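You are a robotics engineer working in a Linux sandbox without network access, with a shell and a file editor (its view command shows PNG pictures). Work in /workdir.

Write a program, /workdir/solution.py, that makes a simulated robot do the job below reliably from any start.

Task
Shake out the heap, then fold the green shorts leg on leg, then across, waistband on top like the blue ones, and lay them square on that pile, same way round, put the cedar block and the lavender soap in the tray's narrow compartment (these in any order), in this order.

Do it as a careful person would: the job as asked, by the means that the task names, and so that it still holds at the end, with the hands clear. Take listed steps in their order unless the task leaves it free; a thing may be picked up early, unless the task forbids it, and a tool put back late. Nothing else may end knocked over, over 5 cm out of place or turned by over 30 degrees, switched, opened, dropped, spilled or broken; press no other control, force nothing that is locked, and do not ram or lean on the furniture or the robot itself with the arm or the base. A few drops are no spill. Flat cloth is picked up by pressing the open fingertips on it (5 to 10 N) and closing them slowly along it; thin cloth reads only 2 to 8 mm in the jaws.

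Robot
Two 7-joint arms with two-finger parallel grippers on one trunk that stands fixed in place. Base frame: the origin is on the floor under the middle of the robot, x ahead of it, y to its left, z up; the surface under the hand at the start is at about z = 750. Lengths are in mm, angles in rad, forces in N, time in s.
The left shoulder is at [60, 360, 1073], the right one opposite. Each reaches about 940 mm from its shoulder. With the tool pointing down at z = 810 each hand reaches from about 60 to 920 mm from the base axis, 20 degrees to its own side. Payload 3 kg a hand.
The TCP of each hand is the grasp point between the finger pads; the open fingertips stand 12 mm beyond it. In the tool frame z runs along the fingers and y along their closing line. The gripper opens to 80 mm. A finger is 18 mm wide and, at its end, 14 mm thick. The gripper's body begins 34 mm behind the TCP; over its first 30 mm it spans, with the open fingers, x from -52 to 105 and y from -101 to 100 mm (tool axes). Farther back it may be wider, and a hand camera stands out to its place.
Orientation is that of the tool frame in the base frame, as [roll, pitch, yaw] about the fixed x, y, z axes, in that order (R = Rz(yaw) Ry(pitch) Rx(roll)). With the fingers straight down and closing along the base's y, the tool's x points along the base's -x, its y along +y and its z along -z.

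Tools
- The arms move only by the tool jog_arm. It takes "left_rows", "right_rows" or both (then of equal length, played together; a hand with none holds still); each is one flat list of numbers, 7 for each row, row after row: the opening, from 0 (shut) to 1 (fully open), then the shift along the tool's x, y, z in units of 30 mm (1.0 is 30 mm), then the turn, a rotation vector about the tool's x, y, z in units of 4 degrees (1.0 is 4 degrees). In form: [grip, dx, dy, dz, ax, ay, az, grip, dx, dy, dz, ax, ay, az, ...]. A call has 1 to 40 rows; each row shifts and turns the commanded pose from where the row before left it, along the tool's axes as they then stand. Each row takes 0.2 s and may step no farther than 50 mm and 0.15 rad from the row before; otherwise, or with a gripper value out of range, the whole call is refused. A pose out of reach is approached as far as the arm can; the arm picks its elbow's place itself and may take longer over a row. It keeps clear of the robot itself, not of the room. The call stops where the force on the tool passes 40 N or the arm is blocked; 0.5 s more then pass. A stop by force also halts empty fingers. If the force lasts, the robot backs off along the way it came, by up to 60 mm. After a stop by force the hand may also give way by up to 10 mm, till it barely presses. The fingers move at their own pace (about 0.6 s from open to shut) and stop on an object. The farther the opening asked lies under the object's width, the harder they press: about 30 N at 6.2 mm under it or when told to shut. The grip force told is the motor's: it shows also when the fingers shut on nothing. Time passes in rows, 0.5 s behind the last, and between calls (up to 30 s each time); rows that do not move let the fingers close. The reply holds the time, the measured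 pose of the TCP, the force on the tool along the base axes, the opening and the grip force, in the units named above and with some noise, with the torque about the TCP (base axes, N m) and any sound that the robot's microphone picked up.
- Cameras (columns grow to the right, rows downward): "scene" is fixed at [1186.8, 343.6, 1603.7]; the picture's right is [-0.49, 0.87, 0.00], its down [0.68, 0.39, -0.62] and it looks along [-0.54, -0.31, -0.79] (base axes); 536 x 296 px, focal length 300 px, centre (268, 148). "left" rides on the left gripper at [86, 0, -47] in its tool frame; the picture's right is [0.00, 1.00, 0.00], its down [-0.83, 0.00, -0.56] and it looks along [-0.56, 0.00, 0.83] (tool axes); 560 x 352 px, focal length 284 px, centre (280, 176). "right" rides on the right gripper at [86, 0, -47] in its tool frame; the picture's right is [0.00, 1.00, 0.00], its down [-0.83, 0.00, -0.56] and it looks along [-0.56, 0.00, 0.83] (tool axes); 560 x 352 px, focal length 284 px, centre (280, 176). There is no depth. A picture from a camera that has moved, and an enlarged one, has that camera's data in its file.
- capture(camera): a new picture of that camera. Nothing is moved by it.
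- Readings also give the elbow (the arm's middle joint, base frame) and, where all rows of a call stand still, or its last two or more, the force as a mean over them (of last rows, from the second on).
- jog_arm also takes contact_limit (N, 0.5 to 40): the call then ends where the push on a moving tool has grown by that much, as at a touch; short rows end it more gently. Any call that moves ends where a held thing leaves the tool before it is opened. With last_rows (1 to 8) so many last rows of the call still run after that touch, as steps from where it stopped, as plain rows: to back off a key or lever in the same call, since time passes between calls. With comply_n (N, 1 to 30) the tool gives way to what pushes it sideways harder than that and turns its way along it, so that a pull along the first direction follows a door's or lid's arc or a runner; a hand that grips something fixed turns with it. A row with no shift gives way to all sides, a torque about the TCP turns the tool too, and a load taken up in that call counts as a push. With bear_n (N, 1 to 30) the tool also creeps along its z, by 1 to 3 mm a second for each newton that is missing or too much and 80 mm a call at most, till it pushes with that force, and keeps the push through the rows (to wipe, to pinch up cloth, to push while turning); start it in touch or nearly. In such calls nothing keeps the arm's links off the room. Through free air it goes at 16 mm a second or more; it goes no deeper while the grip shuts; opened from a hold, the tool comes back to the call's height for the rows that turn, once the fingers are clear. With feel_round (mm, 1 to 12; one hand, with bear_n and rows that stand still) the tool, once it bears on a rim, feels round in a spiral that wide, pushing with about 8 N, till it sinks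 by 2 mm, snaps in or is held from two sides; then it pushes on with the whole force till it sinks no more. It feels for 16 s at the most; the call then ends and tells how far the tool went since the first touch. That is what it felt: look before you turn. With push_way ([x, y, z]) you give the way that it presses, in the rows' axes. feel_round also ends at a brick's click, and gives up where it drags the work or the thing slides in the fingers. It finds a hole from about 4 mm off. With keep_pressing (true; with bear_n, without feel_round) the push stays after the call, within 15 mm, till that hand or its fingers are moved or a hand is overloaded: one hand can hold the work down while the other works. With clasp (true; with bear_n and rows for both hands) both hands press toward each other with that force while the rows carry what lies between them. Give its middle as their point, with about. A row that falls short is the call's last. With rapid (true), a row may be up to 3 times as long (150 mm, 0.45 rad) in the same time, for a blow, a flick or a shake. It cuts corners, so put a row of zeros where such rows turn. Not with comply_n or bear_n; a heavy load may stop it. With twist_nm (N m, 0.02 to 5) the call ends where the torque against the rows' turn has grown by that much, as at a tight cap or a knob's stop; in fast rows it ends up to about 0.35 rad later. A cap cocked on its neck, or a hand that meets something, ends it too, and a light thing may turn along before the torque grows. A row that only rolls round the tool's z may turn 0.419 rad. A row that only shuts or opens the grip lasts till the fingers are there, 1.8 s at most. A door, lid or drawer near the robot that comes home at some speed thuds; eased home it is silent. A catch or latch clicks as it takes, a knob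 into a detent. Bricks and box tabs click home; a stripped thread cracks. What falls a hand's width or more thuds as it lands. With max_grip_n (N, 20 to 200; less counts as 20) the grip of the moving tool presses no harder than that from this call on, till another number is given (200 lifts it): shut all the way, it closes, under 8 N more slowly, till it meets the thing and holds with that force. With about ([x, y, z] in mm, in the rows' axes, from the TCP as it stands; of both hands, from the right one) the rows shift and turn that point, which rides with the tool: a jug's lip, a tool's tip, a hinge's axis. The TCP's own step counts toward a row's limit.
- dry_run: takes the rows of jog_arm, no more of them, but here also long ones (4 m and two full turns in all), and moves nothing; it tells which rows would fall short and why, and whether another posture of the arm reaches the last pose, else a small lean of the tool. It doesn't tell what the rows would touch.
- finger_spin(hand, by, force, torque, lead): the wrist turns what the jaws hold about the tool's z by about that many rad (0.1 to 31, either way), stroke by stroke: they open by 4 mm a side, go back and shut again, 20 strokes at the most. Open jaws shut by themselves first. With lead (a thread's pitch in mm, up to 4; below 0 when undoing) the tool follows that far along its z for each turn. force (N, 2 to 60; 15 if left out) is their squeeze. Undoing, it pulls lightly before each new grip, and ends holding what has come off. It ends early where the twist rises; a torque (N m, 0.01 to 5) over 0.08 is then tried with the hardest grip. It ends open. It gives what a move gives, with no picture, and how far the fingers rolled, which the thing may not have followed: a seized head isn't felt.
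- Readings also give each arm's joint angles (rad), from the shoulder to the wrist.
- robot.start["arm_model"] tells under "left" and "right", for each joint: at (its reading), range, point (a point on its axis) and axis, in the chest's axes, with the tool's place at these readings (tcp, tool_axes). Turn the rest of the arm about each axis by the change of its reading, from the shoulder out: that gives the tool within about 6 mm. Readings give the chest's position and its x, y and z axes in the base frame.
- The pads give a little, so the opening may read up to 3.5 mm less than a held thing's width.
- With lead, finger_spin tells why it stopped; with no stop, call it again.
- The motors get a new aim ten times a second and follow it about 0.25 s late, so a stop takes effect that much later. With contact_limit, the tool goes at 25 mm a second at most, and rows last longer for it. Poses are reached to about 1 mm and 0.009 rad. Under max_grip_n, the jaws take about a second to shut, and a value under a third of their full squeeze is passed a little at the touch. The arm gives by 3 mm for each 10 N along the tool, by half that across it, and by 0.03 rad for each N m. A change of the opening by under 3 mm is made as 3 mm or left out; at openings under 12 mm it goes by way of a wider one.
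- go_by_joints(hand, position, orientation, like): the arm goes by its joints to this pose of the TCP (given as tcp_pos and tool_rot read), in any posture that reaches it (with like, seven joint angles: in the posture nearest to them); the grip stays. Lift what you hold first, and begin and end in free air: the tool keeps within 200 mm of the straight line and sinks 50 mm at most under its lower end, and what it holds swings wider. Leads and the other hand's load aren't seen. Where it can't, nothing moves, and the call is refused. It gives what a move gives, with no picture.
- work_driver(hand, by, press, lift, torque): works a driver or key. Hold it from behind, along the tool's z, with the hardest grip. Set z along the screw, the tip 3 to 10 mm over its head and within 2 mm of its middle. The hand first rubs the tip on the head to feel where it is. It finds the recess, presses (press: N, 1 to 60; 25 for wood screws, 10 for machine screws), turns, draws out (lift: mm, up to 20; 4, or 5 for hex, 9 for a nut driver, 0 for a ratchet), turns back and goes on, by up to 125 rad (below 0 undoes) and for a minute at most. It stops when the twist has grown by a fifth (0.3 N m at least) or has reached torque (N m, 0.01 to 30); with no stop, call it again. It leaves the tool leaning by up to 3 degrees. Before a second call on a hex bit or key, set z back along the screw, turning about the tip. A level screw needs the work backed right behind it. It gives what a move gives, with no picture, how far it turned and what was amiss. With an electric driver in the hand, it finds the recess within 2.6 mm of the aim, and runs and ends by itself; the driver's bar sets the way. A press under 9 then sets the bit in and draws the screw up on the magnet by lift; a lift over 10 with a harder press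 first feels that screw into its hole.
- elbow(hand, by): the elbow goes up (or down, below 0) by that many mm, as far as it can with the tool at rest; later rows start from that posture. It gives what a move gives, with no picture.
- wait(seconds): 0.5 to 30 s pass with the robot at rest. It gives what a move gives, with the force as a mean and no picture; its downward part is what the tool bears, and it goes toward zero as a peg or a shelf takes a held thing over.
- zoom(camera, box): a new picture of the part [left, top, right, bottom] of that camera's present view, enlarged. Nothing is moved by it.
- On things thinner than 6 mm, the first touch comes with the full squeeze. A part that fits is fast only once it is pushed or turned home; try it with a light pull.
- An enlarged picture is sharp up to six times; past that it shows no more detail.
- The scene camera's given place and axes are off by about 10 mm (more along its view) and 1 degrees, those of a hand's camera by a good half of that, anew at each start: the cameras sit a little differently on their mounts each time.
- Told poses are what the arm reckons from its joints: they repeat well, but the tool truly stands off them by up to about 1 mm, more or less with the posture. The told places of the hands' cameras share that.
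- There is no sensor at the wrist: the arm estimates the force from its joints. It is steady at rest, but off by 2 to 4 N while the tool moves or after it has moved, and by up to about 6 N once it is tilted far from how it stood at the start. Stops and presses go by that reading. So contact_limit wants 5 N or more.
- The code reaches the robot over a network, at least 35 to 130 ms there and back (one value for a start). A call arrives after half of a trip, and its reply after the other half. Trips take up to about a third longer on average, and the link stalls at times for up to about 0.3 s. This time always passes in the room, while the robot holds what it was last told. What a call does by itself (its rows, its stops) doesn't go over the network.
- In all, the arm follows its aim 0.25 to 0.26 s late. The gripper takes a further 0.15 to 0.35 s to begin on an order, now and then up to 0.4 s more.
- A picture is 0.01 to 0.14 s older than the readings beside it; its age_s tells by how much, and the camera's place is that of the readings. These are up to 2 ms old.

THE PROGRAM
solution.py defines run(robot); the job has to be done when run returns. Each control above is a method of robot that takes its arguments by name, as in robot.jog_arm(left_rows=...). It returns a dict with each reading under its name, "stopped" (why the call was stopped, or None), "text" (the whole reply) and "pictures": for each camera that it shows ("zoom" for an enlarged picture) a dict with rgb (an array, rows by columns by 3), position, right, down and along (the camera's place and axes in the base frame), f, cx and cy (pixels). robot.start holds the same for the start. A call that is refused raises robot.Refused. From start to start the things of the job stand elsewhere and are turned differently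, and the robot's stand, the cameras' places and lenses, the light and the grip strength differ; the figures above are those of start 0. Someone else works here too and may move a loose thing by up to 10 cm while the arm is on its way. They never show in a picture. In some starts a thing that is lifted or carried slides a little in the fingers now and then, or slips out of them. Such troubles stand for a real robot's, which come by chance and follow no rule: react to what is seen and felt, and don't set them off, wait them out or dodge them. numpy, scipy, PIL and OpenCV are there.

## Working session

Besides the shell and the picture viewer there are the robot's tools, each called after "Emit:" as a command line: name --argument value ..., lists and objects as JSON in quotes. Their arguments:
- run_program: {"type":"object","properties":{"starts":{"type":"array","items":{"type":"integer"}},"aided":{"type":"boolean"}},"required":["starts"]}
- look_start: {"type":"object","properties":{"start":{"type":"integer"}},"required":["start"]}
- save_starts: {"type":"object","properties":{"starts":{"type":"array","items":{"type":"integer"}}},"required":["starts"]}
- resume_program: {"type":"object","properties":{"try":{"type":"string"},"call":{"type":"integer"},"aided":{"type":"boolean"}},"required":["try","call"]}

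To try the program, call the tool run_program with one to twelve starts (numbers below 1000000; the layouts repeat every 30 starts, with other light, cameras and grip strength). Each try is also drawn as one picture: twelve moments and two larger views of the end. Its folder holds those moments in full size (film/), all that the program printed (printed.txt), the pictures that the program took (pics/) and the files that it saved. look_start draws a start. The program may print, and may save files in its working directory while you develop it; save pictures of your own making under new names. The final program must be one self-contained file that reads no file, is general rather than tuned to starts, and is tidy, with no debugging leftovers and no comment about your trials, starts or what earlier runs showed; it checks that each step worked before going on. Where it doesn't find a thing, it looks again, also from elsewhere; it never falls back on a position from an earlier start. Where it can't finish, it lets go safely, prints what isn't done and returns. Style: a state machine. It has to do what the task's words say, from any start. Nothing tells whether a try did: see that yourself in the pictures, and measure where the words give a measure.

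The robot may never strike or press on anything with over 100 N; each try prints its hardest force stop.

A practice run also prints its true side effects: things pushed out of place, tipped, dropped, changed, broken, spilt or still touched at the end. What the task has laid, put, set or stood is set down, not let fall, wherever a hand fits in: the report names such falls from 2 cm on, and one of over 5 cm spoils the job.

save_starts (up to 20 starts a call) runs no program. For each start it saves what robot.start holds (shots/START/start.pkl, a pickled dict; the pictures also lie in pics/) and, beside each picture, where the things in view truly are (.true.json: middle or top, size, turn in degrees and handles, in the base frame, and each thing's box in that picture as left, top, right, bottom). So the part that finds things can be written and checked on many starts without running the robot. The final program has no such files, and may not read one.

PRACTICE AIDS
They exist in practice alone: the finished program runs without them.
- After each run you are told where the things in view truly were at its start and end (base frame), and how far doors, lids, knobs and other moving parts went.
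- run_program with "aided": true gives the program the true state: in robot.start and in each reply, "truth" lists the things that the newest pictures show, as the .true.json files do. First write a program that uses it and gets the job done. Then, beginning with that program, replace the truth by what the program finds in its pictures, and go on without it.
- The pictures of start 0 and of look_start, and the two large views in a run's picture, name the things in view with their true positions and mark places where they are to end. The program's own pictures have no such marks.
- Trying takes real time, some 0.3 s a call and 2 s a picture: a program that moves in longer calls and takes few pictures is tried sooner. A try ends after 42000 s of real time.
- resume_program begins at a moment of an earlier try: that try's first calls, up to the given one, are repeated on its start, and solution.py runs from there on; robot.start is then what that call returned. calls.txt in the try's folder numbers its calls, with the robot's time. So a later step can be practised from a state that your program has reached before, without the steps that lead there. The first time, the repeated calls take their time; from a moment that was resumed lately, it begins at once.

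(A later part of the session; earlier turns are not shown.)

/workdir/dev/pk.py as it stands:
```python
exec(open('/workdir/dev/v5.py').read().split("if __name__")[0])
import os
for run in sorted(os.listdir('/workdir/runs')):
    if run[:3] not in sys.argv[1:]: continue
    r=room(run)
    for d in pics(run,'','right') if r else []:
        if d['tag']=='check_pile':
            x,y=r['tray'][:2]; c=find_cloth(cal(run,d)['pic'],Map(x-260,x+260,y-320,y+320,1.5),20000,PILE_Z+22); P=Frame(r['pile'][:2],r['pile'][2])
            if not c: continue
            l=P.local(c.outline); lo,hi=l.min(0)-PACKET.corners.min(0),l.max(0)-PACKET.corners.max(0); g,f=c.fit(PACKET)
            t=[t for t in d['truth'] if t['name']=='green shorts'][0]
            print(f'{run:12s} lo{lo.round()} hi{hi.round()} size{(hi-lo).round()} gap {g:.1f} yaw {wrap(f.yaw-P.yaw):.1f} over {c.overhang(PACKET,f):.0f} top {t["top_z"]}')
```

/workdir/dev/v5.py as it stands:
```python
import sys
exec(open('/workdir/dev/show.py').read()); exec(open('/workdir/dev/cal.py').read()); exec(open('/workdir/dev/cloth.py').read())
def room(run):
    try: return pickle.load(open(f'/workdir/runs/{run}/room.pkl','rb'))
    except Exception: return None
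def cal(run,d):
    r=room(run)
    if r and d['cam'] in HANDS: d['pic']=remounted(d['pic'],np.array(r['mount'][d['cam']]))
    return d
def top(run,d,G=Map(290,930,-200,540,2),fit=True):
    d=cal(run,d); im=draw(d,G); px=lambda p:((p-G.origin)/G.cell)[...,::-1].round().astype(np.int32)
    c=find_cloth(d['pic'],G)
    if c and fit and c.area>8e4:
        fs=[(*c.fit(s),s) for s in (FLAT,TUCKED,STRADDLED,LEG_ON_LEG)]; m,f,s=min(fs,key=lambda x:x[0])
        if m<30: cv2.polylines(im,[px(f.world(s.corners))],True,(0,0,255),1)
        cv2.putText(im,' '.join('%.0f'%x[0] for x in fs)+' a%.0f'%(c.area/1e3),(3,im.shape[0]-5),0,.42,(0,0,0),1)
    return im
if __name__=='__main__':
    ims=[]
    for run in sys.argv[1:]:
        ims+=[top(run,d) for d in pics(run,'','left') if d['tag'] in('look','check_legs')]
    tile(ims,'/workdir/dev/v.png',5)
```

Emit:
run_program --starts '[41,43,45,48,50,52,54,90,92,93,107,113]' --aided true

```text
start 41: the program ran to its end; ended at 865 s after 368 calls; force stops 0; side effects: none; picture: runs/031_start41/film.png
truly, at the start (base frame, mm): green shorts middle [574.0, 115.0, 781.0], its own corners (two of the hem, then the upper outer ends) [[527.0, 129.0, 751.0], [537.0, 7.0, 751.0], [646.0, -6.0, 755.0], [672.0, 154.0, 752.0]], the middle of its top edge [599.0, 44.0, 751.0], 19% lying open; cedar block middle [788.0, -157.0, 761.0], turned -112.0 degrees; tray's narrow compartment top [538.0, -193.0, 756.0], turned -89.0 degrees; lavender soap middle [795.0, -305.0, 762.0], turned -84.0 degrees; folded blue shorts middle [543.0, -406.0, 780.0], turned -88.0 degrees; pine linen tray middle [541.0, -362.0, 762.0], turned -89.0 degrees; folded blue shorts middle [527.0, -417.0, 764.0], turned -90.0 degrees
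truly, at the end (base frame, mm): green shorts middle [512.0, 178.0, 759.0], its own corners (two of the hem, then the upper outer ends) [[642.0, -56.0, 752.0], [687.0, -43.0, 766.0], [573.0, 406.0, 793.0], [547.0, 395.0, 753.0]], the middle of its top edge [392.0, 408.0, 769.0], 49% lying open; cedar block middle [790.0, -159.0, 761.0], turned -116.0 degrees; tray's narrow compartment top [538.0, -193.0, 756.0], turned -89.0 degrees; lavender soap middle [795.0, -305.0, 762.0], turned -84.0 degrees; folded blue shorts middle [542.0, -406.0, 780.0], turned -88.0 degrees; folded blue shorts middle [526.0, -417.0, 764.0], turned -90.0 degrees; pine linen tray middle [541.0, -362.0, 762.0], turned -89.0 degrees
Not done: fold the green shorts and lay them square on the pile; put the cedar block in the narrow compartment; put the lavender soap in the narrow compartment.

start 43: the program ran to its end; ended at 341 s after 159 calls; force stops 0; side effects: none; picture: runs/031_start43/film.png
truly, at the start (base frame, mm): green shorts middle [584.0, 103.0, 781.0], its own corners (two of the hem, then the upper outer ends) [[630.0, 62.0, 751.0], [610.0, 169.0, 751.0], [600.0, 181.0, 783.0], [690.0, 105.0, 752.0]], the middle of its top edge [550.0, 183.0, 807.0], 22% lying open; cedar block middle [771.0, -184.0, 761.0], turned -79.0 degrees; tray's narrow compartment top [550.0, -181.0, 756.0], turned -90.0 degrees; lavender soap middle [781.0, -331.0, 762.0], turned -108.0 degrees; folded blue shorts middle [551.0, -395.0, 780.0], turned -89.0 degrees; pine linen tray middle [550.0, -350.0, 762.0], turned -90.0 degrees; folded blue shorts middle [535.0, -407.0, 764.0], turned -91.0 degrees
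truly, at the end (base frame, mm): green shorts middle [533.0, -384.0, 799.0], its own corners (two of the hem, then the upper outer ends) [[586.0, -518.0, 789.0], [615.0, -516.0, 800.0], [680.0, -432.0, 790.0], [664.0, -467.0, 797.0]], the middle of its top edge [682.0, -296.0, 816.0], 28% lying open; cedar block middle [505.0, -170.0, 767.0], turned 180.0 degrees; tray's narrow compartment top [550.0, -181.0, 756.0], turned -90.0 degrees; lavender soap middle [625.0, -171.0, 768.0], turned 0.0 degrees; folded blue shorts middle [551.0, -395.0, 780.0], turned -89.0 degrees; folded blue shorts middle [535.0, -407.0, 764.0], turned -91.0 degrees; pine linen tray middle [550.0, -350.0, 762.0], turned -90.0 degrees
The job is done.

start 45: the program ran to its end; ended at 397 s after 192 calls; force stops 0; side effects: none; picture: runs/031_start45/film.png
truly, at the start (base frame, mm): green shorts middle [584.0, 103.0, 781.0], its own corners (two of the hem, then the upper outer ends) [[630.0, 62.0, 751.0], [610.0, 169.0, 751.0], [599.0, 181.0, 783.0], [690.0, 105.0, 752.0]], the middle of its top edge [550.0, 183.0, 807.0], 22% lying open; cedar block middle [789.0, -136.0, 761.0], turned -120.0 degrees; tray's narrow compartment top [537.0, -183.0, 756.0], turned -91.0 degrees; lavender soap middle [775.0, -329.0, 762.0], turned -107.0 degrees; folded blue shorts middle [536.0, -397.0, 780.0], turned -90.0 degrees; pine linen tray middle [536.0, -352.0, 762.0], turned -91.0 degrees; folded blue shorts middle [520.0, -409.0, 764.0], turned -91.0 degrees
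truly, at the end (base frame, mm): green shorts middle [524.0, -373.0, 799.0], its own corners (two of the hem, then the upper outer ends) [[553.0, -491.0, 789.0], [606.0, -516.0, 799.0], [681.0, -418.0, 791.0], [658.0, -442.0, 797.0]], the middle of its top edge [673.0, -269.0, 810.0], 29% lying open; cedar block middle [492.0, -174.0, 767.0], turned 179.0 degrees; tray's narrow compartment top [537.0, -184.0, 756.0], turned -91.0 degrees; lavender soap middle [612.0, -183.0, 768.0], turned -90.0 degrees; folded blue shorts middle [536.0, -397.0, 780.0], turned -90.0 degrees; folded blue shorts middle [520.0, -409.0, 764.0], turned -91.0 degrees; pine linen tray middle [536.0, -352.0, 762.0], turned -91.0 degrees
The job is done.

start 48: the program ran to its end; ended at 866 s after 366 calls; force stops 0; side effects: none; picture: runs/031_start48/film.png
truly, at the start (base frame, mm): green shorts middle [574.0, 115.0, 781.0], its own corners (two of the hem, then the upper outer ends) [[527.0, 129.0, 751.0], [537.0, 7.0, 751.0], [646.0, -6.0, 755.0], [672.0, 154.0, 752.0]], the middle of its top edge [599.0, 44.0, 751.0], 19% lying open; cedar block middle [776.0, -199.0, 761.0], turned -95.0 degrees; tray's narrow compartment top [547.0, -181.0, 756.0], turned -93.0 degrees; lavender soap middle [778.0, -317.0, 762.0], turned -93.0 degrees; folded blue shorts middle [537.0, -394.0, 780.0], turned -92.0 degrees; pine linen tray middle [538.0, -349.0, 762.0], turned -93.0 degrees; folded blue shorts middle [520.0, -403.0, 764.0], turned -94.0 degrees
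truly, at the end (base frame, mm): green shorts middle [647.0, 158.0, 757.0], its own corners (two of the hem, then the upper outer ends) [[739.0, -101.0, 765.0], [787.0, 451.0, 801.0], [411.0, 282.0, 763.0], [530.0, -73.0, 762.0]], the middle of its top edge [457.0, 97.0, 755.0], 62% lying open; cedar block middle [776.0, -199.0, 761.0], turned -95.0 degrees; tray's narrow compartment top [546.0, -181.0, 756.0], turned -93.0 degrees; lavender soap middle [778.0, -317.0, 762.0], turned -93.0 degrees; folded blue shorts middle [537.0, -394.0, 780.0], turned -92.0 degrees; folded blue shorts middle [519.0, -404.0, 764.0], turned -94.0 degrees; pine linen tray middle [538.0, -349.0, 762.0], turned -93.0 degrees
Not done: fold the green shorts and lay them square on the pile; put the cedar block in the narrow compartment; put the lavender soap in the narrow compartment.

start 50: the program ran to its end; ended at 926 s after 379 calls; force stops 0; side effects: none; picture: runs/031_start50/film.png
truly, at the start (base frame, mm): green shorts middle [584.0, 103.0, 781.0], its own corners (two of the hem, then the upper outer ends) [[630.0, 62.0, 751.0], [610.0, 169.0, 751.0], [600.0, 181.0, 783.0], [690.0, 105.0, 752.0]], the middle of its top edge [550.0, 183.0, 807.0], 22% lying open; cedar block middle [768.0, -182.0, 761.0], turned -74.0 degrees; tray's narrow compartment top [532.0, -218.0, 756.0], turned -91.0 degrees; lavender soap middle [796.0, -308.0, 762.0], turned -123.0 degrees; folded blue shorts middle [530.0, -432.0, 780.0], turned -90.0 degrees; folded blue shorts middle [514.0, -444.0, 764.0], turned -92.0 degrees; pine linen tray middle [530.0, -387.0, 762.0], turned -91.0 degrees
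truly, at the end (base frame, mm): green shorts middle [737.0, 109.0, 765.0], its own corners (two of the hem, then the upper outer ends) [[778.0, -88.0, 759.0], [832.0, 439.0, 789.0], [602.0, 77.0, 752.0], [759.0, -92.0, 751.0]], the middle of its top edge [764.0, -33.0, 751.0], 37% lying open; cedar block middle [768.0, -182.0, 761.0], turned -74.0 degrees; tray's narrow compartment top [532.0, -218.0, 756.0], turned -91.0 degrees; lavender soap middle [796.0, -308.0, 762.0], turned -123.0 degrees; folded blue shorts middle [530.0, -432.0, 780.0], turned -90.0 degrees; folded blue shorts middle [514.0, -444.0, 764.0], turned -92.0 degrees; pine linen tray middle [530.0, -387.0, 762.0], turned -91.0 degrees
Not done: fold the green shorts and lay them square on the pile; put the cedar block in the narrow compartment; put the lavender soap in the narrow compartment.

start 52: the program ran to its end; ended at 933 s after 392 calls; force stops 0; side effects: none; picture: runs/031_start52/film.png
truly, at the start (base frame, mm): green shorts middle [576.0, 117.0, 781.0], its own corners (two of the hem, then the upper outer ends) [[530.0, 158.0, 751.0], [550.0, 50.0, 751.0], [561.0, 39.0, 783.0], [470.0, 115.0, 752.0]], the middle of its top edge [610.0, 37.0, 807.0], 22% lying open; cedar block middle [787.0, -214.0, 761.0], turned -126.0 degrees; tray's narrow compartment top [556.0, -183.0, 756.0], turned -92.0 degrees; lavender soap middle [780.0, -330.0, 762.0], turned -127.0 degrees; folded blue shorts middle [551.0, -397.0, 780.0], turned -91.0 degrees; pine linen tray middle [551.0, -352.0, 762.0], turned -92.0 degrees; folded blue shorts middle [534.0, -409.0, 764.0], turned -92.0 degrees
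truly, at the end (base frame, mm): green shorts middle [619.0, 211.0, 758.0], its own corners (two of the hem, then the upper outer ends) [[822.0, -55.0, 751.0], [844.0, 425.0, 778.0], [412.0, 390.0, 763.0], [407.0, 35.0, 766.0]], the middle of its top edge [392.0, 203.0, 754.0], 65% lying open; cedar block middle [787.0, -214.0, 761.0], turned -126.0 degrees; tray's narrow compartment top [556.0, -184.0, 756.0], turned -92.0 degrees; lavender soap middle [780.0, -330.0, 762.0], turned -127.0 degrees; folded blue shorts middle [551.0, -397.0, 780.0], turned -91.0 degrees; folded blue shorts middle [534.0, -409.0, 764.0], turned -92.0 degrees; pine linen tray middle [551.0, -352.0, 762.0], turned -92.0 degrees
Not done: fold the green shorts and lay them square on the pile; put the cedar block in the narrow compartment; put the lavender soap in the narrow compartment.

start 54: the program ran to its end; ended at 865 s after 373 calls; force stops 3, the hardest at 66 N; side effects: none; picture: runs/031_start54/film.png
truly, at the start (base frame, mm): green shorts middle [576.0, 117.0, 781.0], its own corners (two of the hem, then the upper outer ends) [[530.0, 158.0, 751.0], [550.0, 50.0, 751.0], [561.0, 39.0, 783.0], [470.0, 115.0, 752.0]], the middle of its top edge [610.0, 37.0, 807.0], 22% lying open; cedar block middle [771.0, -189.0, 761.0], turned -83.0 degrees; tray's narrow compartment top [541.0, -185.0, 756.0], turned -91.0 degrees; lavender soap middle [756.0, -288.0, 762.0], turned -105.0 degrees; folded blue shorts middle [538.0, -398.0, 780.0], turned -90.0 degrees; pine linen tray middle [537.0, -354.0, 762.0], turned -91.0 degrees; folded blue shorts middle [521.0, -410.0, 764.0], turned -92.0 degrees
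truly, at the end (base frame, mm): green shorts middle [508.0, 184.0, 760.0], its own corners (two of the hem, then the upper outer ends) [[666.0, -41.0, 760.0], [579.0, -12.0, 752.0], [538.0, 405.0, 751.0], [573.0, 409.0, 790.0]], the middle of its top edge [402.0, 413.0, 768.0], 46% lying open; cedar block middle [771.0, -189.0, 761.0], turned -83.0 degrees; tray's narrow compartment top [540.0, -185.0, 756.0], turned -91.0 degrees; lavender soap middle [756.0, -288.0, 762.0], turned -105.0 degrees; folded blue shorts middle [537.0, -398.0, 780.0], turned -90.0 degrees; folded blue shorts middle [521.0, -410.0, 764.0], turned -92.0 degrees; pine linen tray middle [537.0, -354.0, 762.0], turned -91.0 degrees
Not done: fold the green shorts and lay them square on the pile; put the cedar block in the narrow compartment; put the lavender soap in the narrow compartment.

start 90: the program ran to its end; ended at 271 s after 124 calls; force stops 0; side effects: none; picture: runs/031_start90/film.png
truly, at the start (base frame, mm): green shorts middle [586.0, 105.0, 781.0], its own corners (two of the hem, then the upper outer ends) [[633.0, 90.0, 751.0], [623.0, 213.0, 751.0], [514.0, 226.0, 755.0], [488.0, 66.0, 752.0]], the middle of its top edge [561.0, 175.0, 751.0], 19% lying open; cedar block middle [776.0, -199.0, 761.0], turned -108.0 degrees; tray's narrow compartment top [552.0, -178.0, 756.0], turned -92.0 degrees; lavender soap middle [777.0, -335.0, 762.0], turned -93.0 degrees; folded blue shorts middle [545.0, -392.0, 780.0], turned -92.0 degrees; pine linen tray middle [545.0, -347.0, 762.0], turned -92.0 degrees; folded blue shorts middle [528.0, -402.0, 764.0], turned -93.0 degrees
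truly, at the end (base frame, mm): green shorts middle [528.0, -368.0, 800.0], its own corners (two of the hem, then the upper outer ends) [[567.0, -498.0, 790.0], [608.0, -514.0, 798.0], [652.0, -428.0, 790.0], [675.0, -439.0, 802.0]], the middle of its top edge [679.0, -258.0, 813.0], 29% lying open; cedar block middle [507.0, -176.0, 767.0], turned -92.0 degrees; tray's narrow compartment top [552.0, -178.0, 756.0], turned -92.0 degrees; lavender soap middle [627.0, -170.0, 768.0], turned 177.0 degrees; folded blue shorts middle [545.0, -392.0, 780.0], turned -92.0 degrees; folded blue shorts middle [528.0, -402.0, 764.0], turned -93.0 degrees; pine linen tray middle [545.0, -347.0, 762.0], turned -92.0 degrees
The job is done.

start 92: the program ran to its end; ended at 510 s after 222 calls; force stops 0; side effects: none; picture: runs/031_start92/film.png
truly, at the start (base frame, mm): green shorts middle [574.0, 115.0, 781.0], its own corners (two of the hem, then the upper outer ends) [[527.0, 129.0, 751.0], [537.0, 7.0, 751.0], [646.0, -6.0, 755.0], [672.0, 154.0, 752.0]], the middle of its top edge [599.0, 44.0, 751.0], 19% lying open; cedar block middle [770.0, -140.0, 761.0], turned -85.0 degrees; tray's narrow compartment top [545.0, -226.0, 756.0], turned -91.0 degrees; lavender soap middle [772.0, -308.0, 762.0], turned -61.0 degrees; folded blue shorts middle [544.0, -440.0, 780.0], turned -90.0 degrees; pine linen tray middle [543.0, -395.0, 762.0], turned -91.0 degrees; folded blue shorts middle [527.0, -452.0, 764.0], turned -91.0 degrees
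truly, at the end (base frame, mm): green shorts middle [525.0, -412.0, 800.0], its own corners (two of the hem, then the upper outer ends) [[575.0, -555.0, 796.0], [604.0, -554.0, 800.0], [674.0, -460.0, 796.0], [657.0, -485.0, 797.0]], the middle of its top edge [677.0, -320.0, 822.0], 28% lying open; cedar block middle [499.0, -225.0, 767.0], turned -90.0 degrees; tray's narrow compartment top [545.0, -226.0, 756.0], turned -91.0 degrees; lavender soap middle [620.0, -225.0, 768.0], turned -91.0 degrees; folded blue shorts middle [544.0, -440.0, 780.0], turned -90.0 degrees; folded blue shorts middle [527.0, -452.0, 764.0], turned -91.0 degrees; pine linen tray middle [543.0, -395.0, 762.0], turned -91.0 degrees
The job is done.

start 93: the program ran to its end; ended at 924 s after 385 calls; force stops 1, the hardest at 40 N; side effects: none; picture: runs/031_start93/film.png
truly, at the start (base frame, mm): green shorts middle [584.0, 103.0, 781.0], its own corners (two of the hem, then the upper outer ends) [[630.0, 62.0, 751.0], [610.0, 169.0, 751.0], [599.0, 181.0, 783.0], [690.0, 105.0, 752.0]], the middle of its top edge [550.0, 183.0, 807.0], 22% lying open; cedar block middle [792.0, -179.0, 761.0], turned -70.0 degrees; tray's narrow compartment top [550.0, -181.0, 756.0], turned -90.0 degrees; lavender soap middle [797.0, -330.0, 762.0], turned -102.0 degrees; folded blue shorts middle [551.0, -395.0, 780.0], turned -89.0 degrees; pine linen tray middle [550.0, -350.0, 762.0], turned -90.0 degrees; folded blue shorts middle [535.0, -406.0, 764.0], turned -91.0 degrees
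truly, at the end (base frame, mm): green shorts middle [686.0, 147.0, 763.0], its own corners (two of the hem, then the upper outer ends) [[860.0, 458.0, 780.0], [376.0, -9.0, 766.0], [833.0, -85.0, 766.0], [789.0, 134.0, 757.0]], the middle of its top edge [705.0, 9.0, 786.0], 55% lying open; cedar block middle [792.0, -179.0, 761.0], turned -70.0 degrees; tray's narrow compartment top [550.0, -181.0, 756.0], turned -90.0 degrees; lavender soap middle [797.0, -330.0, 762.0], turned -102.0 degrees; folded blue shorts middle [551.0, -395.0, 780.0], turned -89.0 degrees; folded blue shorts middle [535.0, -407.0, 764.0], turned -91.0 degrees; pine linen tray middle [550.0, -350.0, 762.0], turned -90.0 degrees
Not done: fold the green shorts and lay them square on the pile; put the cedar block in the narrow compartment; put the lavender soap in the narrow compartment.

start 107: the program ran to its end; ended at 293 s after 132 calls; force stops 0; side effects: none; picture: runs/031_start107/film.png
truly, at the start (base frame, mm): green shorts middle [576.0, 117.0, 781.0], its own corners (two of the hem, then the upper outer ends) [[530.0, 158.0, 751.0], [550.0, 50.0, 751.0], [561.0, 39.0, 783.0], [470.0, 115.0, 752.0]], the middle of its top edge [610.0, 37.0, 807.0], 22% lying open; cedar block middle [772.0, -179.0, 761.0], turned -75.0 degrees; tray's narrow compartment top [535.0, -210.0, 756.0], turned -90.0 degrees; lavender soap middle [754.0, -272.0, 762.0], turned -101.0 degrees; pine linen tray middle [535.0, -379.0, 762.0], turned -90.0 degrees; folded blue shorts middle [536.0, -423.0, 780.0], turned -89.0 degrees; folded blue shorts middle [520.0, -435.0, 764.0], turned -91.0 degrees
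truly, at the end (base frame, mm): green shorts middle [501.0, -399.0, 800.0], its own corners (two of the hem, then the upper outer ends) [[554.0, -535.0, 790.0], [582.0, -549.0, 807.0], [653.0, -436.0, 798.0], [647.0, -464.0, 793.0]], the middle of its top edge [652.0, -295.0, 821.0], 28% lying open; cedar block middle [491.0, -209.0, 767.0], turned -90.0 degrees; tray's narrow compartment top [535.0, -210.0, 756.0], turned -90.0 degrees; lavender soap middle [610.0, -202.0, 768.0], turned 0.0 degrees; folded blue shorts middle [536.0, -423.0, 780.0], turned -89.0 degrees; folded blue shorts middle [520.0, -435.0, 764.0], turned -91.0 degrees; pine linen tray middle [535.0, -379.0, 762.0], turned -90.0 degrees
The job is done.

start 113: the program ran to its end; ended at 914 s after 413 calls; force stops 0; side effects: none; picture: runs/031_start113/film.png
truly, at the start (base frame, mm): green shorts middle [626.0, 67.0, 781.0], its own corners (two of the hem, then the upper outer ends) [[580.0, 108.0, 751.0], [600.0, 0.0, 751.0], [611.0, -11.0, 783.0], [520.0, 65.0, 752.0]], the middle of its top edge [660.0, -13.0, 807.0], 22% lying open; cedar block middle [845.0, -204.0, 761.0], turned -75.0 degrees; tray's narrow compartment top [587.0, -238.0, 756.0], turned -91.0 degrees; lavender soap middle [836.0, -369.0, 762.0], turned -101.0 degrees; folded blue shorts middle [586.0, -452.0, 780.0], turned -90.0 degrees; pine linen tray middle [585.0, -407.0, 762.0], turned -91.0 degrees; folded blue shorts middle [569.0, -464.0, 764.0], turned -91.0 degrees
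truly, at the end (base frame, mm): green shorts middle [820.0, 165.0, 765.0], its own corners (two of the hem, then the upper outer ends) [[844.0, 321.0, 774.0], [955.0, 375.0, 766.0], [666.0, 66.0, 751.0], [886.0, -66.0, 767.0]], the middle of its top edge [814.0, -53.0, 752.0], 38% lying open; cedar block middle [845.0, -204.0, 761.0], turned -75.0 degrees; tray's narrow compartment top [587.0, -238.0, 756.0], turned -91.0 degrees; lavender soap middle [836.0, -369.0, 762.0], turned -101.0 degrees; folded blue shorts middle [585.0, -452.0, 780.0], turned -90.0 degrees; pine linen tray middle [585.0, -407.0, 762.0], turned -91.0 degrees; folded blue shorts middle [569.0, -464.0, 764.0], turned -91.0 degrees
Not done: fold the green shorts and lay them square on the pile; put the cedar block in the narrow compartment; put the lavender soap in the narrow compartment.
```

```bash
cd /workdir; sed -i "s/# fit'/# fit\\\\|GATE'/; s/s\/OFF\.\*\/OFF\/'/s\/OFF.*\/OFF\/; s\/GATE.*\/GATE\/'/" dev/d.sh; cat dev/d.sh; dev/d.sh 031 41 43 45 48 50 52 54 90 92 93 107 113 | sed -E 's/FL[0-9]+@-?[0-9]+ TU([0-9]+)@-?[0-9]+ ST/ST/g' | cut -c1-1300; python3 dev/pk.py 031
```

```text
#!/bin/bash
t=$1; shift
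for s in "$@"; do echo "== $s: $(grep -h '# ->\|MISHAP\|# length\|# packet\|OFF\|# fit\|GATE' /workdir/runs/${t}_start$s/log.txt | sed -E 's/ *# //; s/fit (..)[A-Z_]* ([0-9]+)\.?[0-9]* \[.*\] (-?[0-9]+).*/\1\2@\3/; s/-> ([a-z_]+) ([a-z]*) .*/>\1 \2;/; s/take_corners //; s/length ([0-9]+).*/len\1/; s/OFF.*/OFF/; s/GATE.*/GATE/' | tr '\n' ' ')"; done
== 41: >lift_heap ; len573 len660 ST32@-165 >hems; ST30@69 >hems; ST36@-172 >hems; ST30@77 >lift_heap ; len620 len645 ST10@178 >waist; FL12@-1 TU17@-1 >fold_legs ; >check_legs ; LE8@90 >fold_across ; PA9@-11 packet [-273.7 -286.2] [18.4 -3.1] 65706.75 False >lift_heap ; len484 len514 len538 len635 ST8@174 >waist; FL20@0 TU12@1 >fold_legs ; >check_legs ; LE6@93 >fold_across ; PA7@89 packet [-275.8 -283.9] [13.3 -8.6] 63864.0 False >lift_heap ; len583 len666 ST7@-179 >waist; FL17@4 TU10@3 >fold_legs ; >check_legs ; LE11@89 >lift_heap ; MISHAP lift_heap the cloth is not in the fingers 
== 43: >lift_heap ; len436 len585 len593 len611 len663 ST11@-178 >waist; FL13@0 TU13@0 >fold_legs ; >check_legs ; LE5@90 >fold_across ; PA6@-3 packet [-267.5 -288.4] [ 6.8 -8.5] 65153.25 True 
== 45: >lift_heap ; len458 len600 len663 ST4@176 >waist; FL12@0 TU10@0 >hems; ST15@177 >waist; FL16@4 TU11@2 >fold_legs ; >check_legs ; LE5@89 >fold_across ; PA3@-1 packet [-267.  -279.3] [ 7.  -2.5] 68127.75 True MISHAP put_block the block does not go in MISHAP put_block a move was stopped 
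== 48: >lift_heap ; len555 len608 len589 len674 ST4@177 >waist; FL13@3 TU10@4 >fold_legs ; >check_legs ; LE5@91 >fold_across ; PA8@-11 packet [-267.9 -290.1] [  9.4 -12.9] 63562.5 False >lift_heap ; len630 ST29@174 >hems; ST6@-177 >waist; FL21@-0 TU5@-0 >fold_legs ; >check_legs ; LE5@91 >fold_across ; PA7@-15 packet [-263.9 -293.8] [ 31.8 -11. ] 63972.0 False >lift_heap ; len499 len587 len660 ST6@-179 >waist; FL12@5 TU15@4 >fold_legs ; >check_legs ; LE6@89 >fold_across ; PA3@-5 packet [-263.9 -293.8] [21.3 -6.7] 67434.75 False >lift_heap ; len614 len663 
== 50: >lift_heap ; len426 len594 len674 ST5@174 >waist; FL16@-0 TU10@-1 >fold_legs ; >check_legs ; LE12@92 >lift_heap ; len661 ST28@176 >hems; ST14@-178 >waist; FL23@0 TU6@0 >fold_legs ; >check_legs ; LE5@91 >fold_across ; PA5@-7 packet [-278.1 -293.9] [ 7.3 -7.3] 64584.0 False >lift_heap ; len586 len658 ST29@-172 >hems; ST10@177 >waist; FL19@4 TU4@3 >fold_legs ; >check_legs ; LE5@91 >fold_across ; PA9@-9 packet [-273.1 -288.7] [ 1.3 -7.3] 64449.0 False >lift_heap ; len519 len564 len625 len572 len618 len590 len616 
== 52: >lift_heap ; len527 len638 ST11@-176 >waist; FL27@-5 TU17@1 >hems; ST9@-179 >waist; FL13@-0 TU10@1 >hems; ST8@-179 >waist; FL14@1 TU9@3 >fold_legs ; >check_legs ; LE6@91 >fold_across ; PA9@87 packet [-274.3 -289.4] [19.7 -3.1] 62464.5 False >lift_heap ; len498 len439 len459 len511 len565 len626 len563 ST31@156 >hems; ST17@82 >hems; ST11@179 >waist; FL13@-0 TU9@0 >fold_legs ; >check_legs ; LE6@96 >fold_across ; PA8@83 packet [-263.9 -301. ] [ 35.8 -10.2] 62716.5 False >lift_heap ; len604 len642 
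== 54: >lift_heap ; len539 len606 len606 len625 len609 len630 ST8@170 >waist; FL13@0 TU11@-0 >hems; ST11@178 >waist; FL21@2 TU4@1 >hems; ST14@-179 >waist; FL19@3 TU4@2 >fold_legs ; >check_legs ; LE4@90 >fold_across ; PA9@84 packet [-269.9 -288.2] [ 34.  -14.6] 62034.75 False >lift_heap ; len500 len658 ST12@-175 >waist; FL17@-0 TU10@0 >fold_legs ; >check_legs ; LE6@91 >fold_across ; PA9@-11 packet [-270.5 -293.6] [ 20.4 -12.7] 63209.25 False >lift_heap ; len525 len660 ST6@-179 >waist; FL20@1 TU4@0 >fold_legs ; 
== 90: >lift_heap ; len549 len664 ST13@-171 >waist; FL10@2 TU17@2 >fold_legs ; >check_legs ; LE5@89 >fold_across ; PA3@-1 packet [-271.8 -284.1] [ 3.1 -0.8] 67637.25 True 
== 92: >lift_heap ; len550 len677 ST7@179 >waist; FL16@-2 TU10@-3 >fold_legs ; >check_legs ; LE5@91 >fold_across ; PA9@-8 packet [-264.  -275.5] [21.8  1.8] 63004.5 False >lift_heap ; len451 len664 ST5@178 >waist; FL10@2 TU14@1 >fold_legs ; >check_legs ; LE6@89 >fold_across ; PA5@-3 packet [-271.6 -276.2] [9.8 2.9] 64815.75 True MISHAP put_block a move was stopped 
== 93: >lift_heap ; len404 len593 len662 ST4@177 >waist; FL63@-58 TU45@-6 >hems; ST33@-175 >hems; ST12@-175 >waist; FL17@3 TU10@3 >fold_legs ; >check_legs ; LE6@88 >fold_across ; PA9@-14 packet [-273.9 -283.9] [23.6 -8.5] 63009.0 False >lift_heap ; len471 len618 len685 ST5@179 >waist; FL17@-0 TU9@-0 >fold_legs ; >check_legs ; LE4@89 >fold_across ; PA7@-12 packet [-273.2 -292.1] [24.5 -7.6] 65927.25 False >lift_heap ; len503 len672 ST5@179 >waist; FL18@0 TU8@0 >fold_legs ; >check_legs ; LE8@91 >lift_heap ; len525 len554 len591 len632 
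== 107: >lift_heap ; len451 len602 len662 ST6@-179 >waist; FL26@0 TU8@0 >fold_legs ; >check_legs ; LE6@89 >fold_across ; PA3@-0 packet [-284.2 -290.7] [-8.4 -1.7] 67983.75 True 
== 113: >lift_heap ; len553 len680 ST8@176 >waist; FL10@-0 TU18@-0 >hems; ST9@179 >waist; FL14@0 TU10@1 >lift_heap ; len621 len613 len613 len673 ST9@-179 >waist; FL18@0 TU6@-0 >fold_legs ; >check_legs ; LE7@89 >fold_across ; PA7@81 packet [-275.7 -291.4] [ 36.4 -10. ] 63987.75 False >lift_heap ; len440 len490 len519 len610 len636 ST7@169 >waist; FL20@-1 TU10@-0 >fold_legs ; >check_legs ; LE10@89 >fold_across ; PA5@-6 packet [-268.5 -281.2] [13.  -3.4] 66793.5 False >lift_heap ; len499 len498 len498 len497 len498 len495 len443 
031_start107 lo[-16.  -6.] hi[-8. -2.] size[8. 4.] gap 3.2 yaw -0.6 over 6 top 830.0
031_start113 lo[-9. -5.] hi[ 36. -10.] size[46. -5.] gap 7.1 yaw 82.7 over 10 top 831.0
031_start113 lo[-2.  5.] hi[13. -3.] size[15. -8.] gap 5.9 yaw -6.2 over 8 top 843.0
031_start41  lo[-6. -0.] hi[18. -3.] size[24. -3.] gap 9.2 yaw -12.5 over 21 top 842.0
031_start41  lo[-6.  2.] hi[13. -9.] size[ 20. -11.] gap 7.6 yaw 88.6 over 4 top 828.0
031_start43  lo[-0. -2.] hi[ 6. -7.] size[ 6. -6.] gap 6.5 yaw -3.9 over 4 top 829.0
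031_start45  lo[1. 7.] hi[ 7. -2.] size[ 6. -9.] gap 3.8 yaw -0.5 over 4 top 822.0
031_start48  lo[-0. -4.] hi[ 10. -13.] size[10. -9.] gap 8.2 yaw -8.7 over 2 top 839.0
031_start48  lo[ 3. -8.] hi[ 32. -11.] size[29. -3.] gap 7.8 yaw -12.2 over 8 top 833.0
031_start48  lo[ 4. -9.] hi[20. -9.] size[16.  0.] gap 3.4 yaw -2.6 over 8 top 827.0
031_start50  lo[-11.  -8.] hi[ 7. -7.] size[18.  1.] gap 5.5 yaw -6.2 over 3 top 838.0
031_start50  lo[-5. -4.] hi[  1. -10.] size[ 6. -6.] gap 9.7 yaw -8.4 over 6 top 835.0
031_start52  lo[-6. -4.] hi[20. -3.] size[26.  0.] gap 9.6 yaw 89.1 over 11 top 839.0
031_start52  lo[  5. -15.] hi[ 36. -11.] size[31.  4.] gap 8.0 yaw 85.1 over 13 top 843.0
031_start54  lo[-2. -2.] hi[ 34. -14.] size[ 36. -12.] gap 9.1 yaw 86.1 over 10 top 831.0
031_start54  lo[-3. -9.] hi[ 21. -14.] size[24. -6.] gap 9.6 yaw -9.6 over 8 top 828.0
031_start90  lo[-4.  2.] hi[ 3. -1.] size[ 7. -3.] gap 3.8 yaw 0.7 over 4 top 829.0
031_start92  lo[ 1. 10.] hi[22.  3.] size[20. -8.] gap 9.2 yaw -8.2 over 5 top 839.0
031_start92  lo[-5. 10.] hi[8. 4.] size[13. -6.] gap 5.8 yaw -3.1 over 5 top 827.0
031_start93  lo[-5.  1.] hi[ 24. -10.] size[ 29. -11.] gap 9.3 yaw -14.7 over 10 top 841.0
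031_start93  lo[-5. -7.] hi[24. -8.] size[29. -2.] gap 7.3 yaw -11.9 over 11 top 840.0
```

```bash
cd /workdir; ls -l --time-style=full-iso runs/031_start{41,52,90}/{solution.py,log.txt,film.png} | cut -c30-; for s in 41 52 90; do grep '^\[.*r\]' runs/031_start$s/log.txt | tail -1 | cut -c1-40; done; python3 - <<'EOF'
import glob,re,numpy as np
for t in('026','031'):
  for d in sorted(glob.glob(f'runs/{t}_start*')):
    L=open(d+'/log.txt').read().split('\n'); a=b=None
    for l in L:
        m=re.search(r'r\] (\w+) .*\| (.*) (0\.\d+|1\.0) (\d+)\.0',l)
        if m:
            P=np.array([p.split() for p in m[2].split(' / ')],float)
            if m[1]=='lay_on_pile': a=(P,m[4])
            if m[1]=='check_pile': b=(P,m[4])
        if '# packet' in l:
            print(d[5:],'top',a[1],b[1],'moved by stroke: corners',(b[0]-a[0])[2:4,:2].astype(int).tolist(),'neck',(b[0]-a[0])[4,:2].astype(int).tolist(),l.split()[-1])
EOF
```

```text
992 1970-01-01 00:00:00.000000000 +0000 runs/031_start41/film.png
639 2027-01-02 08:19:44.387090323 +0000 runs/031_start41/log.txt
866 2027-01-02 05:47:26.650643453 +0000 runs/031_start41/solution.py
937 1970-01-01 00:00:00.000000000 +0000 runs/031_start52/film.png
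362 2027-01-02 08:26:06.751106451 +0000 runs/031_start52/log.txt
866 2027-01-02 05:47:26.939000309 +0000 runs/031_start52/solution.py
724 1970-01-01 00:00:00.000000000 +0000 runs/031_start90/film.png
127 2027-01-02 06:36:53.526830047 +0000 runs/031_start90/log.txt
866 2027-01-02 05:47:26.824165567 +0000 runs/031_start90/solution.py
[357 864.7s 9136r] finish L(452 192 1263
[380 932.8s 9518r] finish L(453 190 1264
[121 270.6s 2965r] finish L(454 190 1262
026_start61 top 842 842 moved by stroke: corners [[0, 0], [0, 0]] neck [0, 0] True
026_start62 top 840 840 moved by stroke: corners [[0, 0], [0, 0]] neck [0, 0] False
026_start63 top 832 832 moved by stroke: corners [[0, 0], [0, 0]] neck [0, 0] False
026_start63 top 830 830 moved by stroke: corners [[0, 0], [0, 0]] neck [0, 0] False
026_start65 top 839 839 moved by stroke: corners [[0, 0], [0, 0]] neck [0, 0] False
026_start65 top 835 835 moved by stroke: corners [[0, 0], [0, 0]] neck [0, 0] False
026_start69 top 831 831 moved by stroke: corners [[0, 0], [0, 0]] neck [0, 0] True
026_start72 top 835 835 moved by stroke: corners [[0, 0], [0, 0]] neck [0, 0] True
026_start74 top 837 837 moved by stroke: corners [[0, 0], [0, 0]] neck [0, 0] True
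026_start77 top 833 833 moved by stroke: corners [[0, 0], [0, 0]] neck [0, 0] False
026_start77 top 828 828 moved by stroke: corners [[0, 0], [0, 0]] neck [0, 0] False
026_start79 top 824 824 moved by stroke: corners [[0, 0], [0, 0]] neck [0, 0] False
026_start83 top 838 838 moved by stroke: corners [[0, 0], [0, 0]] neck [0, 0] False
026_start87 top 835 835 moved by stroke: corners [[0, 0], [0, 0]] neck [0, 0] True
031_start107 top 828 830 moved by stroke: corners [[1, -6], [0, -17]] neck [0, -20] True
031_start113 top 833 831 moved by stroke: corners [[-16, -86], [-26, -100]] neck [33, -118] False
031_start113 top 826 843 moved by stroke: corners [[-6, -42], [-1, -5]] neck [6, -35] False
031_start41 top 829 842 moved by stroke: corners [[-13, -72], [-1, -15]] neck [12, -64] False
031_start41 top 828 828 moved by stroke: corners [[-5, -60], [-4, -30]] neck [22, -57] False
031_start43 top 828 829 moved by stroke: corners [[1, 0], [-3, -13]] neck [1, -13] True
031_start45 top 822 822 moved by stroke: corners [[1, -2], [-1, -2]] neck [1, -1] True
031_start48 top 834 839 moved by stroke: corners [[3, -3], [-17, -45]] neck [-2, -60] False
031_start48 top 829 833 moved by stroke: corners [[-6, -22], [-18, -44]] neck [6, -59] False
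031_start48 top 830 827 moved by stroke: corners [[-5, -22], [-1, -2]] neck [1, -15] False
031_start50 top 831 838 moved by stroke: corners [[0, -6], [-7, -36]] neck [5, -52] False
031_start50 top 830 835 moved by stroke: corners [[0, -11], [-18, -56]] neck [7, -61] False
031_start52 top 827 839 moved by stroke: corners [[-13, -21], [-38, -90]] neck [19, -104] False
031_start52 top 843 843 moved by stroke: corners [[-7, -79], [-42, -107]] neck [24, -124] False
031_start54 top 826 831 moved by stroke: corners [[-3, -70], [-40, -99]] neck [31, -113] False
031_start54 top 834 828 moved by stroke: corners [[-1, -13], [-14, -48]] neck [6, -59] False
031_start90 top 829 829 moved by stroke: corners [[1, -1], [0, -10]] neck [0, -5] True
031_start92 top 835 839 moved by stroke: corners [[-1, -6], [-4, -44]] neck [8, -51] False
031_start92 top 828 827 moved by stroke: corners [[-1, -2], [-4, -10]] neck [0, -15] True
031_start93 top 829 841 moved by stroke: corners [[-2, -44], [-21, -71]] neck [19, -81] False
031_start93 top 830 840 moved by stroke: corners [[-14, -51], [0, -13]] neck [8, -52] False
```

```bash
cd /workdir; grep -n 'take_block\|put_block\|put_back\|# carry\|# put\|check_blocks' runs/031_start45/log.txt | sed -E 's/L\([^R]*R/R/; s/\| [-0-9 \/]+ 0\.[0-9]+ [0-9.]+/|/' | grep -v capture | cut -c1-260 | sed -n '1,60p'; grep -h 'force\b.*pass\|stopped in row' runs/031_start54/log.txt runs/031_start93/log.txt | grep -v 'has grown\|touch' | sed -E 's/\| [-0-9 \/]+ 0\.[0-9]+ [0-9.]+/|/' | cut -c1-260 | head
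```

```text
169:  # carry cedar block [ 788.9 -135.5] 60.69 {'take': Way([ 789. -136.  767.],151,[ 17. -10.],1.0), 'put': Way([ 493. -174.  773.],89,[ -0. -20.],None), 'width': np.float64(70.0)}
170:[133 317.2s 3612r] take_block R(790 -135 863) g80.1 f(0 -1 2) | 
172:  # carry cedar block [ 788.6 -136.6] 60.45 {'take': Way([ 789. -137.  767.],150,[ 17. -10.],1.0), 'put': Way([ 493. -174.  773.],89,[ -0. -20.],None), 'width': np.float64(70.0)}
173:[135 319.0s 3614r] take_block R(789 -136 796) g80.1 f(-0 -0 1) | 
174:[136 321.3s 3615r] take_block R(789 -136 765) g79.9 f(0 -1 2) | stopped in row 7 (right hand): the force on the tool changed by as much as was asked; the commanded pose now lies on the row's line, as far along as the tool got
175:[137 322.8s 3617r] take_block R(789 -137 765) g70.2 f(-0 0 1) | 
176:[138 326.8s 3622r] put_block R(492 -175 815) g70.2 f(0 0 0) | 
177:[139 327.8s 3624r] put_block R(493 -175 801) g70.2 f(0 -0 1) | 
178:[140 329.4s 3626r] put_block R(493 -175 789) g68.9 f(0 -1 3) | stopped in row 5 (right hand): the force on the tool changed by as much as was asked; the commanded pose now lies on the row's line, as far along as the tool got
179:[141 330.3s 3628r] put_block R(493 -167 801) g68.9 f(1 -2 2) | 
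180:[142 331.9s 3630r] put_block R(492 -167 789) g68.9 f(1 -1 3) | stopped in row 5 (right hand): the force on the tool changed by as much as was asked; the commanded pose now lies on the row's line, as far along as the tool got
181:[143 332.9s 3632r] put_block R(492 -181 801) g68.9 f(1 -0 0) | 
182:[144 334.4s 3634r] put_block R(492 -181 789) g68.9 f(1 0 3) | stopped in row 5 (right hand): the force on the tool changed by as much as was asked; the commanded pose now lies on the row's line, as far along as the tool got
183:  # MISHAP put_block the block does not go in
184:  # put [250.6 219.2]
185:[145 338.8s 3640r] put_back R(789 -138 795) g68.9 f(1 0 -1) | 
186:[146 340.3s 3642r] put_back R(789 -138 784) g68.9 f(1 0 0) | stopped in row 5 (right hand): the force on the tool changed by as much as was asked; the commanded pose now lies on the row's line, as far along as the tool got
187:[147 341.3s 3643r] put_back R(789 -138 784) g79.9 f(0 -0 0) | 
188:[148 342.4s 3643r] put_back R(789 -139 854) g79.9 f(1 1 0) | 
191:  # carry cedar block [ 789.3 -137.2] 61.5 {'take': Way([ 789. -137.  767.],151,[ 18. -10.],1.0), 'put': Way([ 493. -174.  773.],89,[ -0. -20.],None), 'width': np.float64(70.0)}
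192:[151 345.8s 3647r] take_block R(789 -138 867) g79.9 f(0 0 -0) | 
194:  # carry cedar block [ 789.4 -138.2] 61.42 {'take': Way([ 789. -138.  767.],151,[ 18. -10.],1.0), 'put': Way([ 493. -174.  773.],89,[ -0. -20.],None), 'width': np.float64(70.0)}
195:[153 347.4s 3648r] take_block R(789 -138 802) g79.9 f(1 0 1) | 
196:[154 349.4s 3650r] take_block R(789 -139 767) g79.9 f(-1 0 2) | 
197:[155 351.2s 3652r] take_block R(789 -139 767) g70.0 f(-0 -0 0) | 
198:[156 355.2s 3657r] put_block R(492 -174 815) g70.0 f(2 2 1) | 
199:[157 356.2s 3658r] put_block R(492 -175 801) g70.0 f(2 -1 2) | 
200:[158 358.6s 3662r] put_block R(492 -174 773) g70.0 f(0 -1 4) | stopped in row 9 (right hand): the force on the tool changed by as much as was asked; the commanded pose now lies on the row's line, as far along as the tool got
201:[159 359.9s 3664r] put_block R(492 -174 773) g80.1 f(0 -1 3) | 
202:[160 361.2s 3665r] put_block R(493 -174 874) g80.1 f(0 -0 0) | 
204:  # put [-46.6 178.9]
207:  # carry lavender soap [ 775.5 -327.7] 73.81 {'take': Way([ 776. -328.  767.],164,[19. -6.],1.0), 'put': Way([ 613. -175.  773.],89,[ -0. -20.],None), 'width': np.float64(66.0)}
208:[164 364.9s 3669r] take_block R(776 -329 868) g80.1 f(-1 0 -0) | 
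210:  # carry lavender soap [ 775.7 -330. ] 73.05 {'take': Way([ 776. -330.  767.],163,[19. -6.],1.0), 'put': Way([ 613. -175.  773.],89,[ -0. -20.],None), 'width': np.float64(66.0)}
211:[166 366.5s 3671r] take_block R(775 -331 802) g80.1 f(-1 0 1) | 
212:[167 368.5s 3672r] take_block R(775 -330 767) g80.1 f(-1 -0 2) | 
213:[168 370.4s 3675r] take_block R(775 -330 767) g66.0 f(-0 -0 1) | 
214:[169 374.3s 3680r] put_block R(682 -105 815) g0.0 f(0 -1 1) | stopped in row 16 (right hand): the held thing left the tool; the commanded pose is now the measured one
215:  # MISHAP put_block a move was stopped
216:  # put [239.4  25.7]
217:[170 375.7s 3681r] put_back R(682 -105 815) g80.1 f(0 -1 1) | 
218:[171 376.7s 3682r] put_back R(681 -105 885) g80.1 f(0 -0 0) | 
221:  # carry lavender soap [713.3 -99.3] 94.99 {'take': Way([713. -99. 767.],95,[  2. -20.],0.825), 'put': Way([ 613. -184.  773.],89,[ -0. -20.],None), 'width': np.float64(42.0)}
222:[174 378.8s 3684r] take_block R(713 -100 868) g66.0 f(0 -2 2) | 
224:  # carry lavender soap [713.9 -98.8] 95.1 {'take': Way([714. -99. 767.],95,[  2. -20.],0.825), 'put': Way([ 613. -184.  773.],89,[ -0. -20.],None), 'width': np.float64(42.0)}
225:[176 380.4s 3686r] take_block R(714 -99 801) g66.0 f(0 -0 2) | 
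226:[177 382.4s 3688r] take_block R(714 -99 766) g66.0 f(1 -2 2) | 
227:[178 384.4s 3690r] take_block R(714 -99 766) g42.0 f(1 -1 1) | 
228:[179 387.0s 3695r] put_block R(612 -184 815) g42.0 f(0 0 -1) | 
229:[180 387.9s 3696r] put_block R(613 -184 801) g42.0 f(0 -1 0) | 
230:[181 390.4s 3701r] put_block R(613 -183 772) g42.0 f(0 -1 2) | stopped in row 9 (right hand): the force on the tool changed by as much as was asked; the commanded pose now lies on the row's line, as far along as the tool got
231:[182 391.7s 3702r] put_block R(613 -183 772) g66.0 f(-0 -1 2) | 
232:[183 392.8s 3703r] put_block R(612 -185 873) g66.0 f(-0 -2 0) | 
234:  # put [ 74.5 170.1]
235:[185 395.1s 3706r] check_blocks R(538 -131 1037) g80.1 f(-1 -1 3) | 
[25 44.2s 538r] change_hold L(574 68 762) g19.1 f(-1 1 0) R(480 -313 995) g80.0 f(-1 2 -1) | stopped in row 6 (left hand): the force on the tool passed its limit at 40 N (the readings are from after the stop); the commanded pose is now the measured one
[97 201.9s 2832r] spread L(532 349 1337) g4.0 f(0 -1 -3) R(530 33 1335) g3.8 f(-1 3 -1) | stopped in row 4 (right hand): the force on the tool changed by as much as was asked; the commanded pose now lies on the row's line, as far along as the tool got
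[128 273.2s 3448r] take_corners L(389 387 764) g3.6 f(0 -0 0) R(376 57 764) g4.0 f(1 1 3) | stopped in row 7 (left hand): the force on the tool passed its limit at 47 N (the readings are from after the stop); the commanded pose is now the measured one
[131 278.7s 3517r] spread L(529 351 1340) g3.6 f(-0 -3 -2) R(529 32 1340) g4.0 f(0 3 -1) | stopped in row 4 (left hand): the force on the tool changed by as much as was asked; the commanded pose now lies on the row's line, as far along as the tool got
[163 352.3s 4182r] take_corners L(408 374 763) g3.8 f(-1 -2 -1) R(389 47 764) g4.2 f(1 2 3) | stopped in row 7 (left hand): the force on the tool passed its limit at 66 N (the readings are from after the stop); the commanded pose is now the measured one
[166 357.9s 4270r] spread L(528 350 1340) g3.8 f(-0 -3 -2) R(529 33 1340) g4.2 f(1 2 -2) | stopped in row 4 (right hand): the force on the tool changed by as much as was asked; the commanded pose now lies on the row's line, as far along as the tool got
[252 567.2s 6203r] spread L(532 342 1336) g4.2 f(-1 -4 -1) R(531 36 1337) g4.0 f(-0 5 -1) | stopped in row 3 (left hand): the force on the tool changed by as much as was asked; the commanded pose now lies on the row's line, as far along as the tool got
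[339 791.4s 8286r] spread L(531 343 1337) g5.0 f(-0 -4 -2) R(530 39 1335) g4.0 f(1 3 0) | stopped in row 3 (left hand): the force on the tool changed by as much as was asked; the commanded pose now lies on the row's line, as far along as the tool got
[62 127.4s 1615r] spread L(532 349 1337) g3.5 f(1 -3 -2) R(530 30 1336) g3.8 f(-2 3 -2) | stopped in row 4 (left hand): the force on the tool changed by as much as was asked; the commanded pose now lies on the row's line, as far along as the tool got
[110 241.5s 2998r] take_corners L(408 295 764) g56.7 f(1 2 1) R(429 -13 763) g56.7 f(-1 0 -1) | stopped in row 4 (right hand): the force on the tool passed its limit at 40 N (the readings are from after the stop); the commanded pose is now the measured one
```

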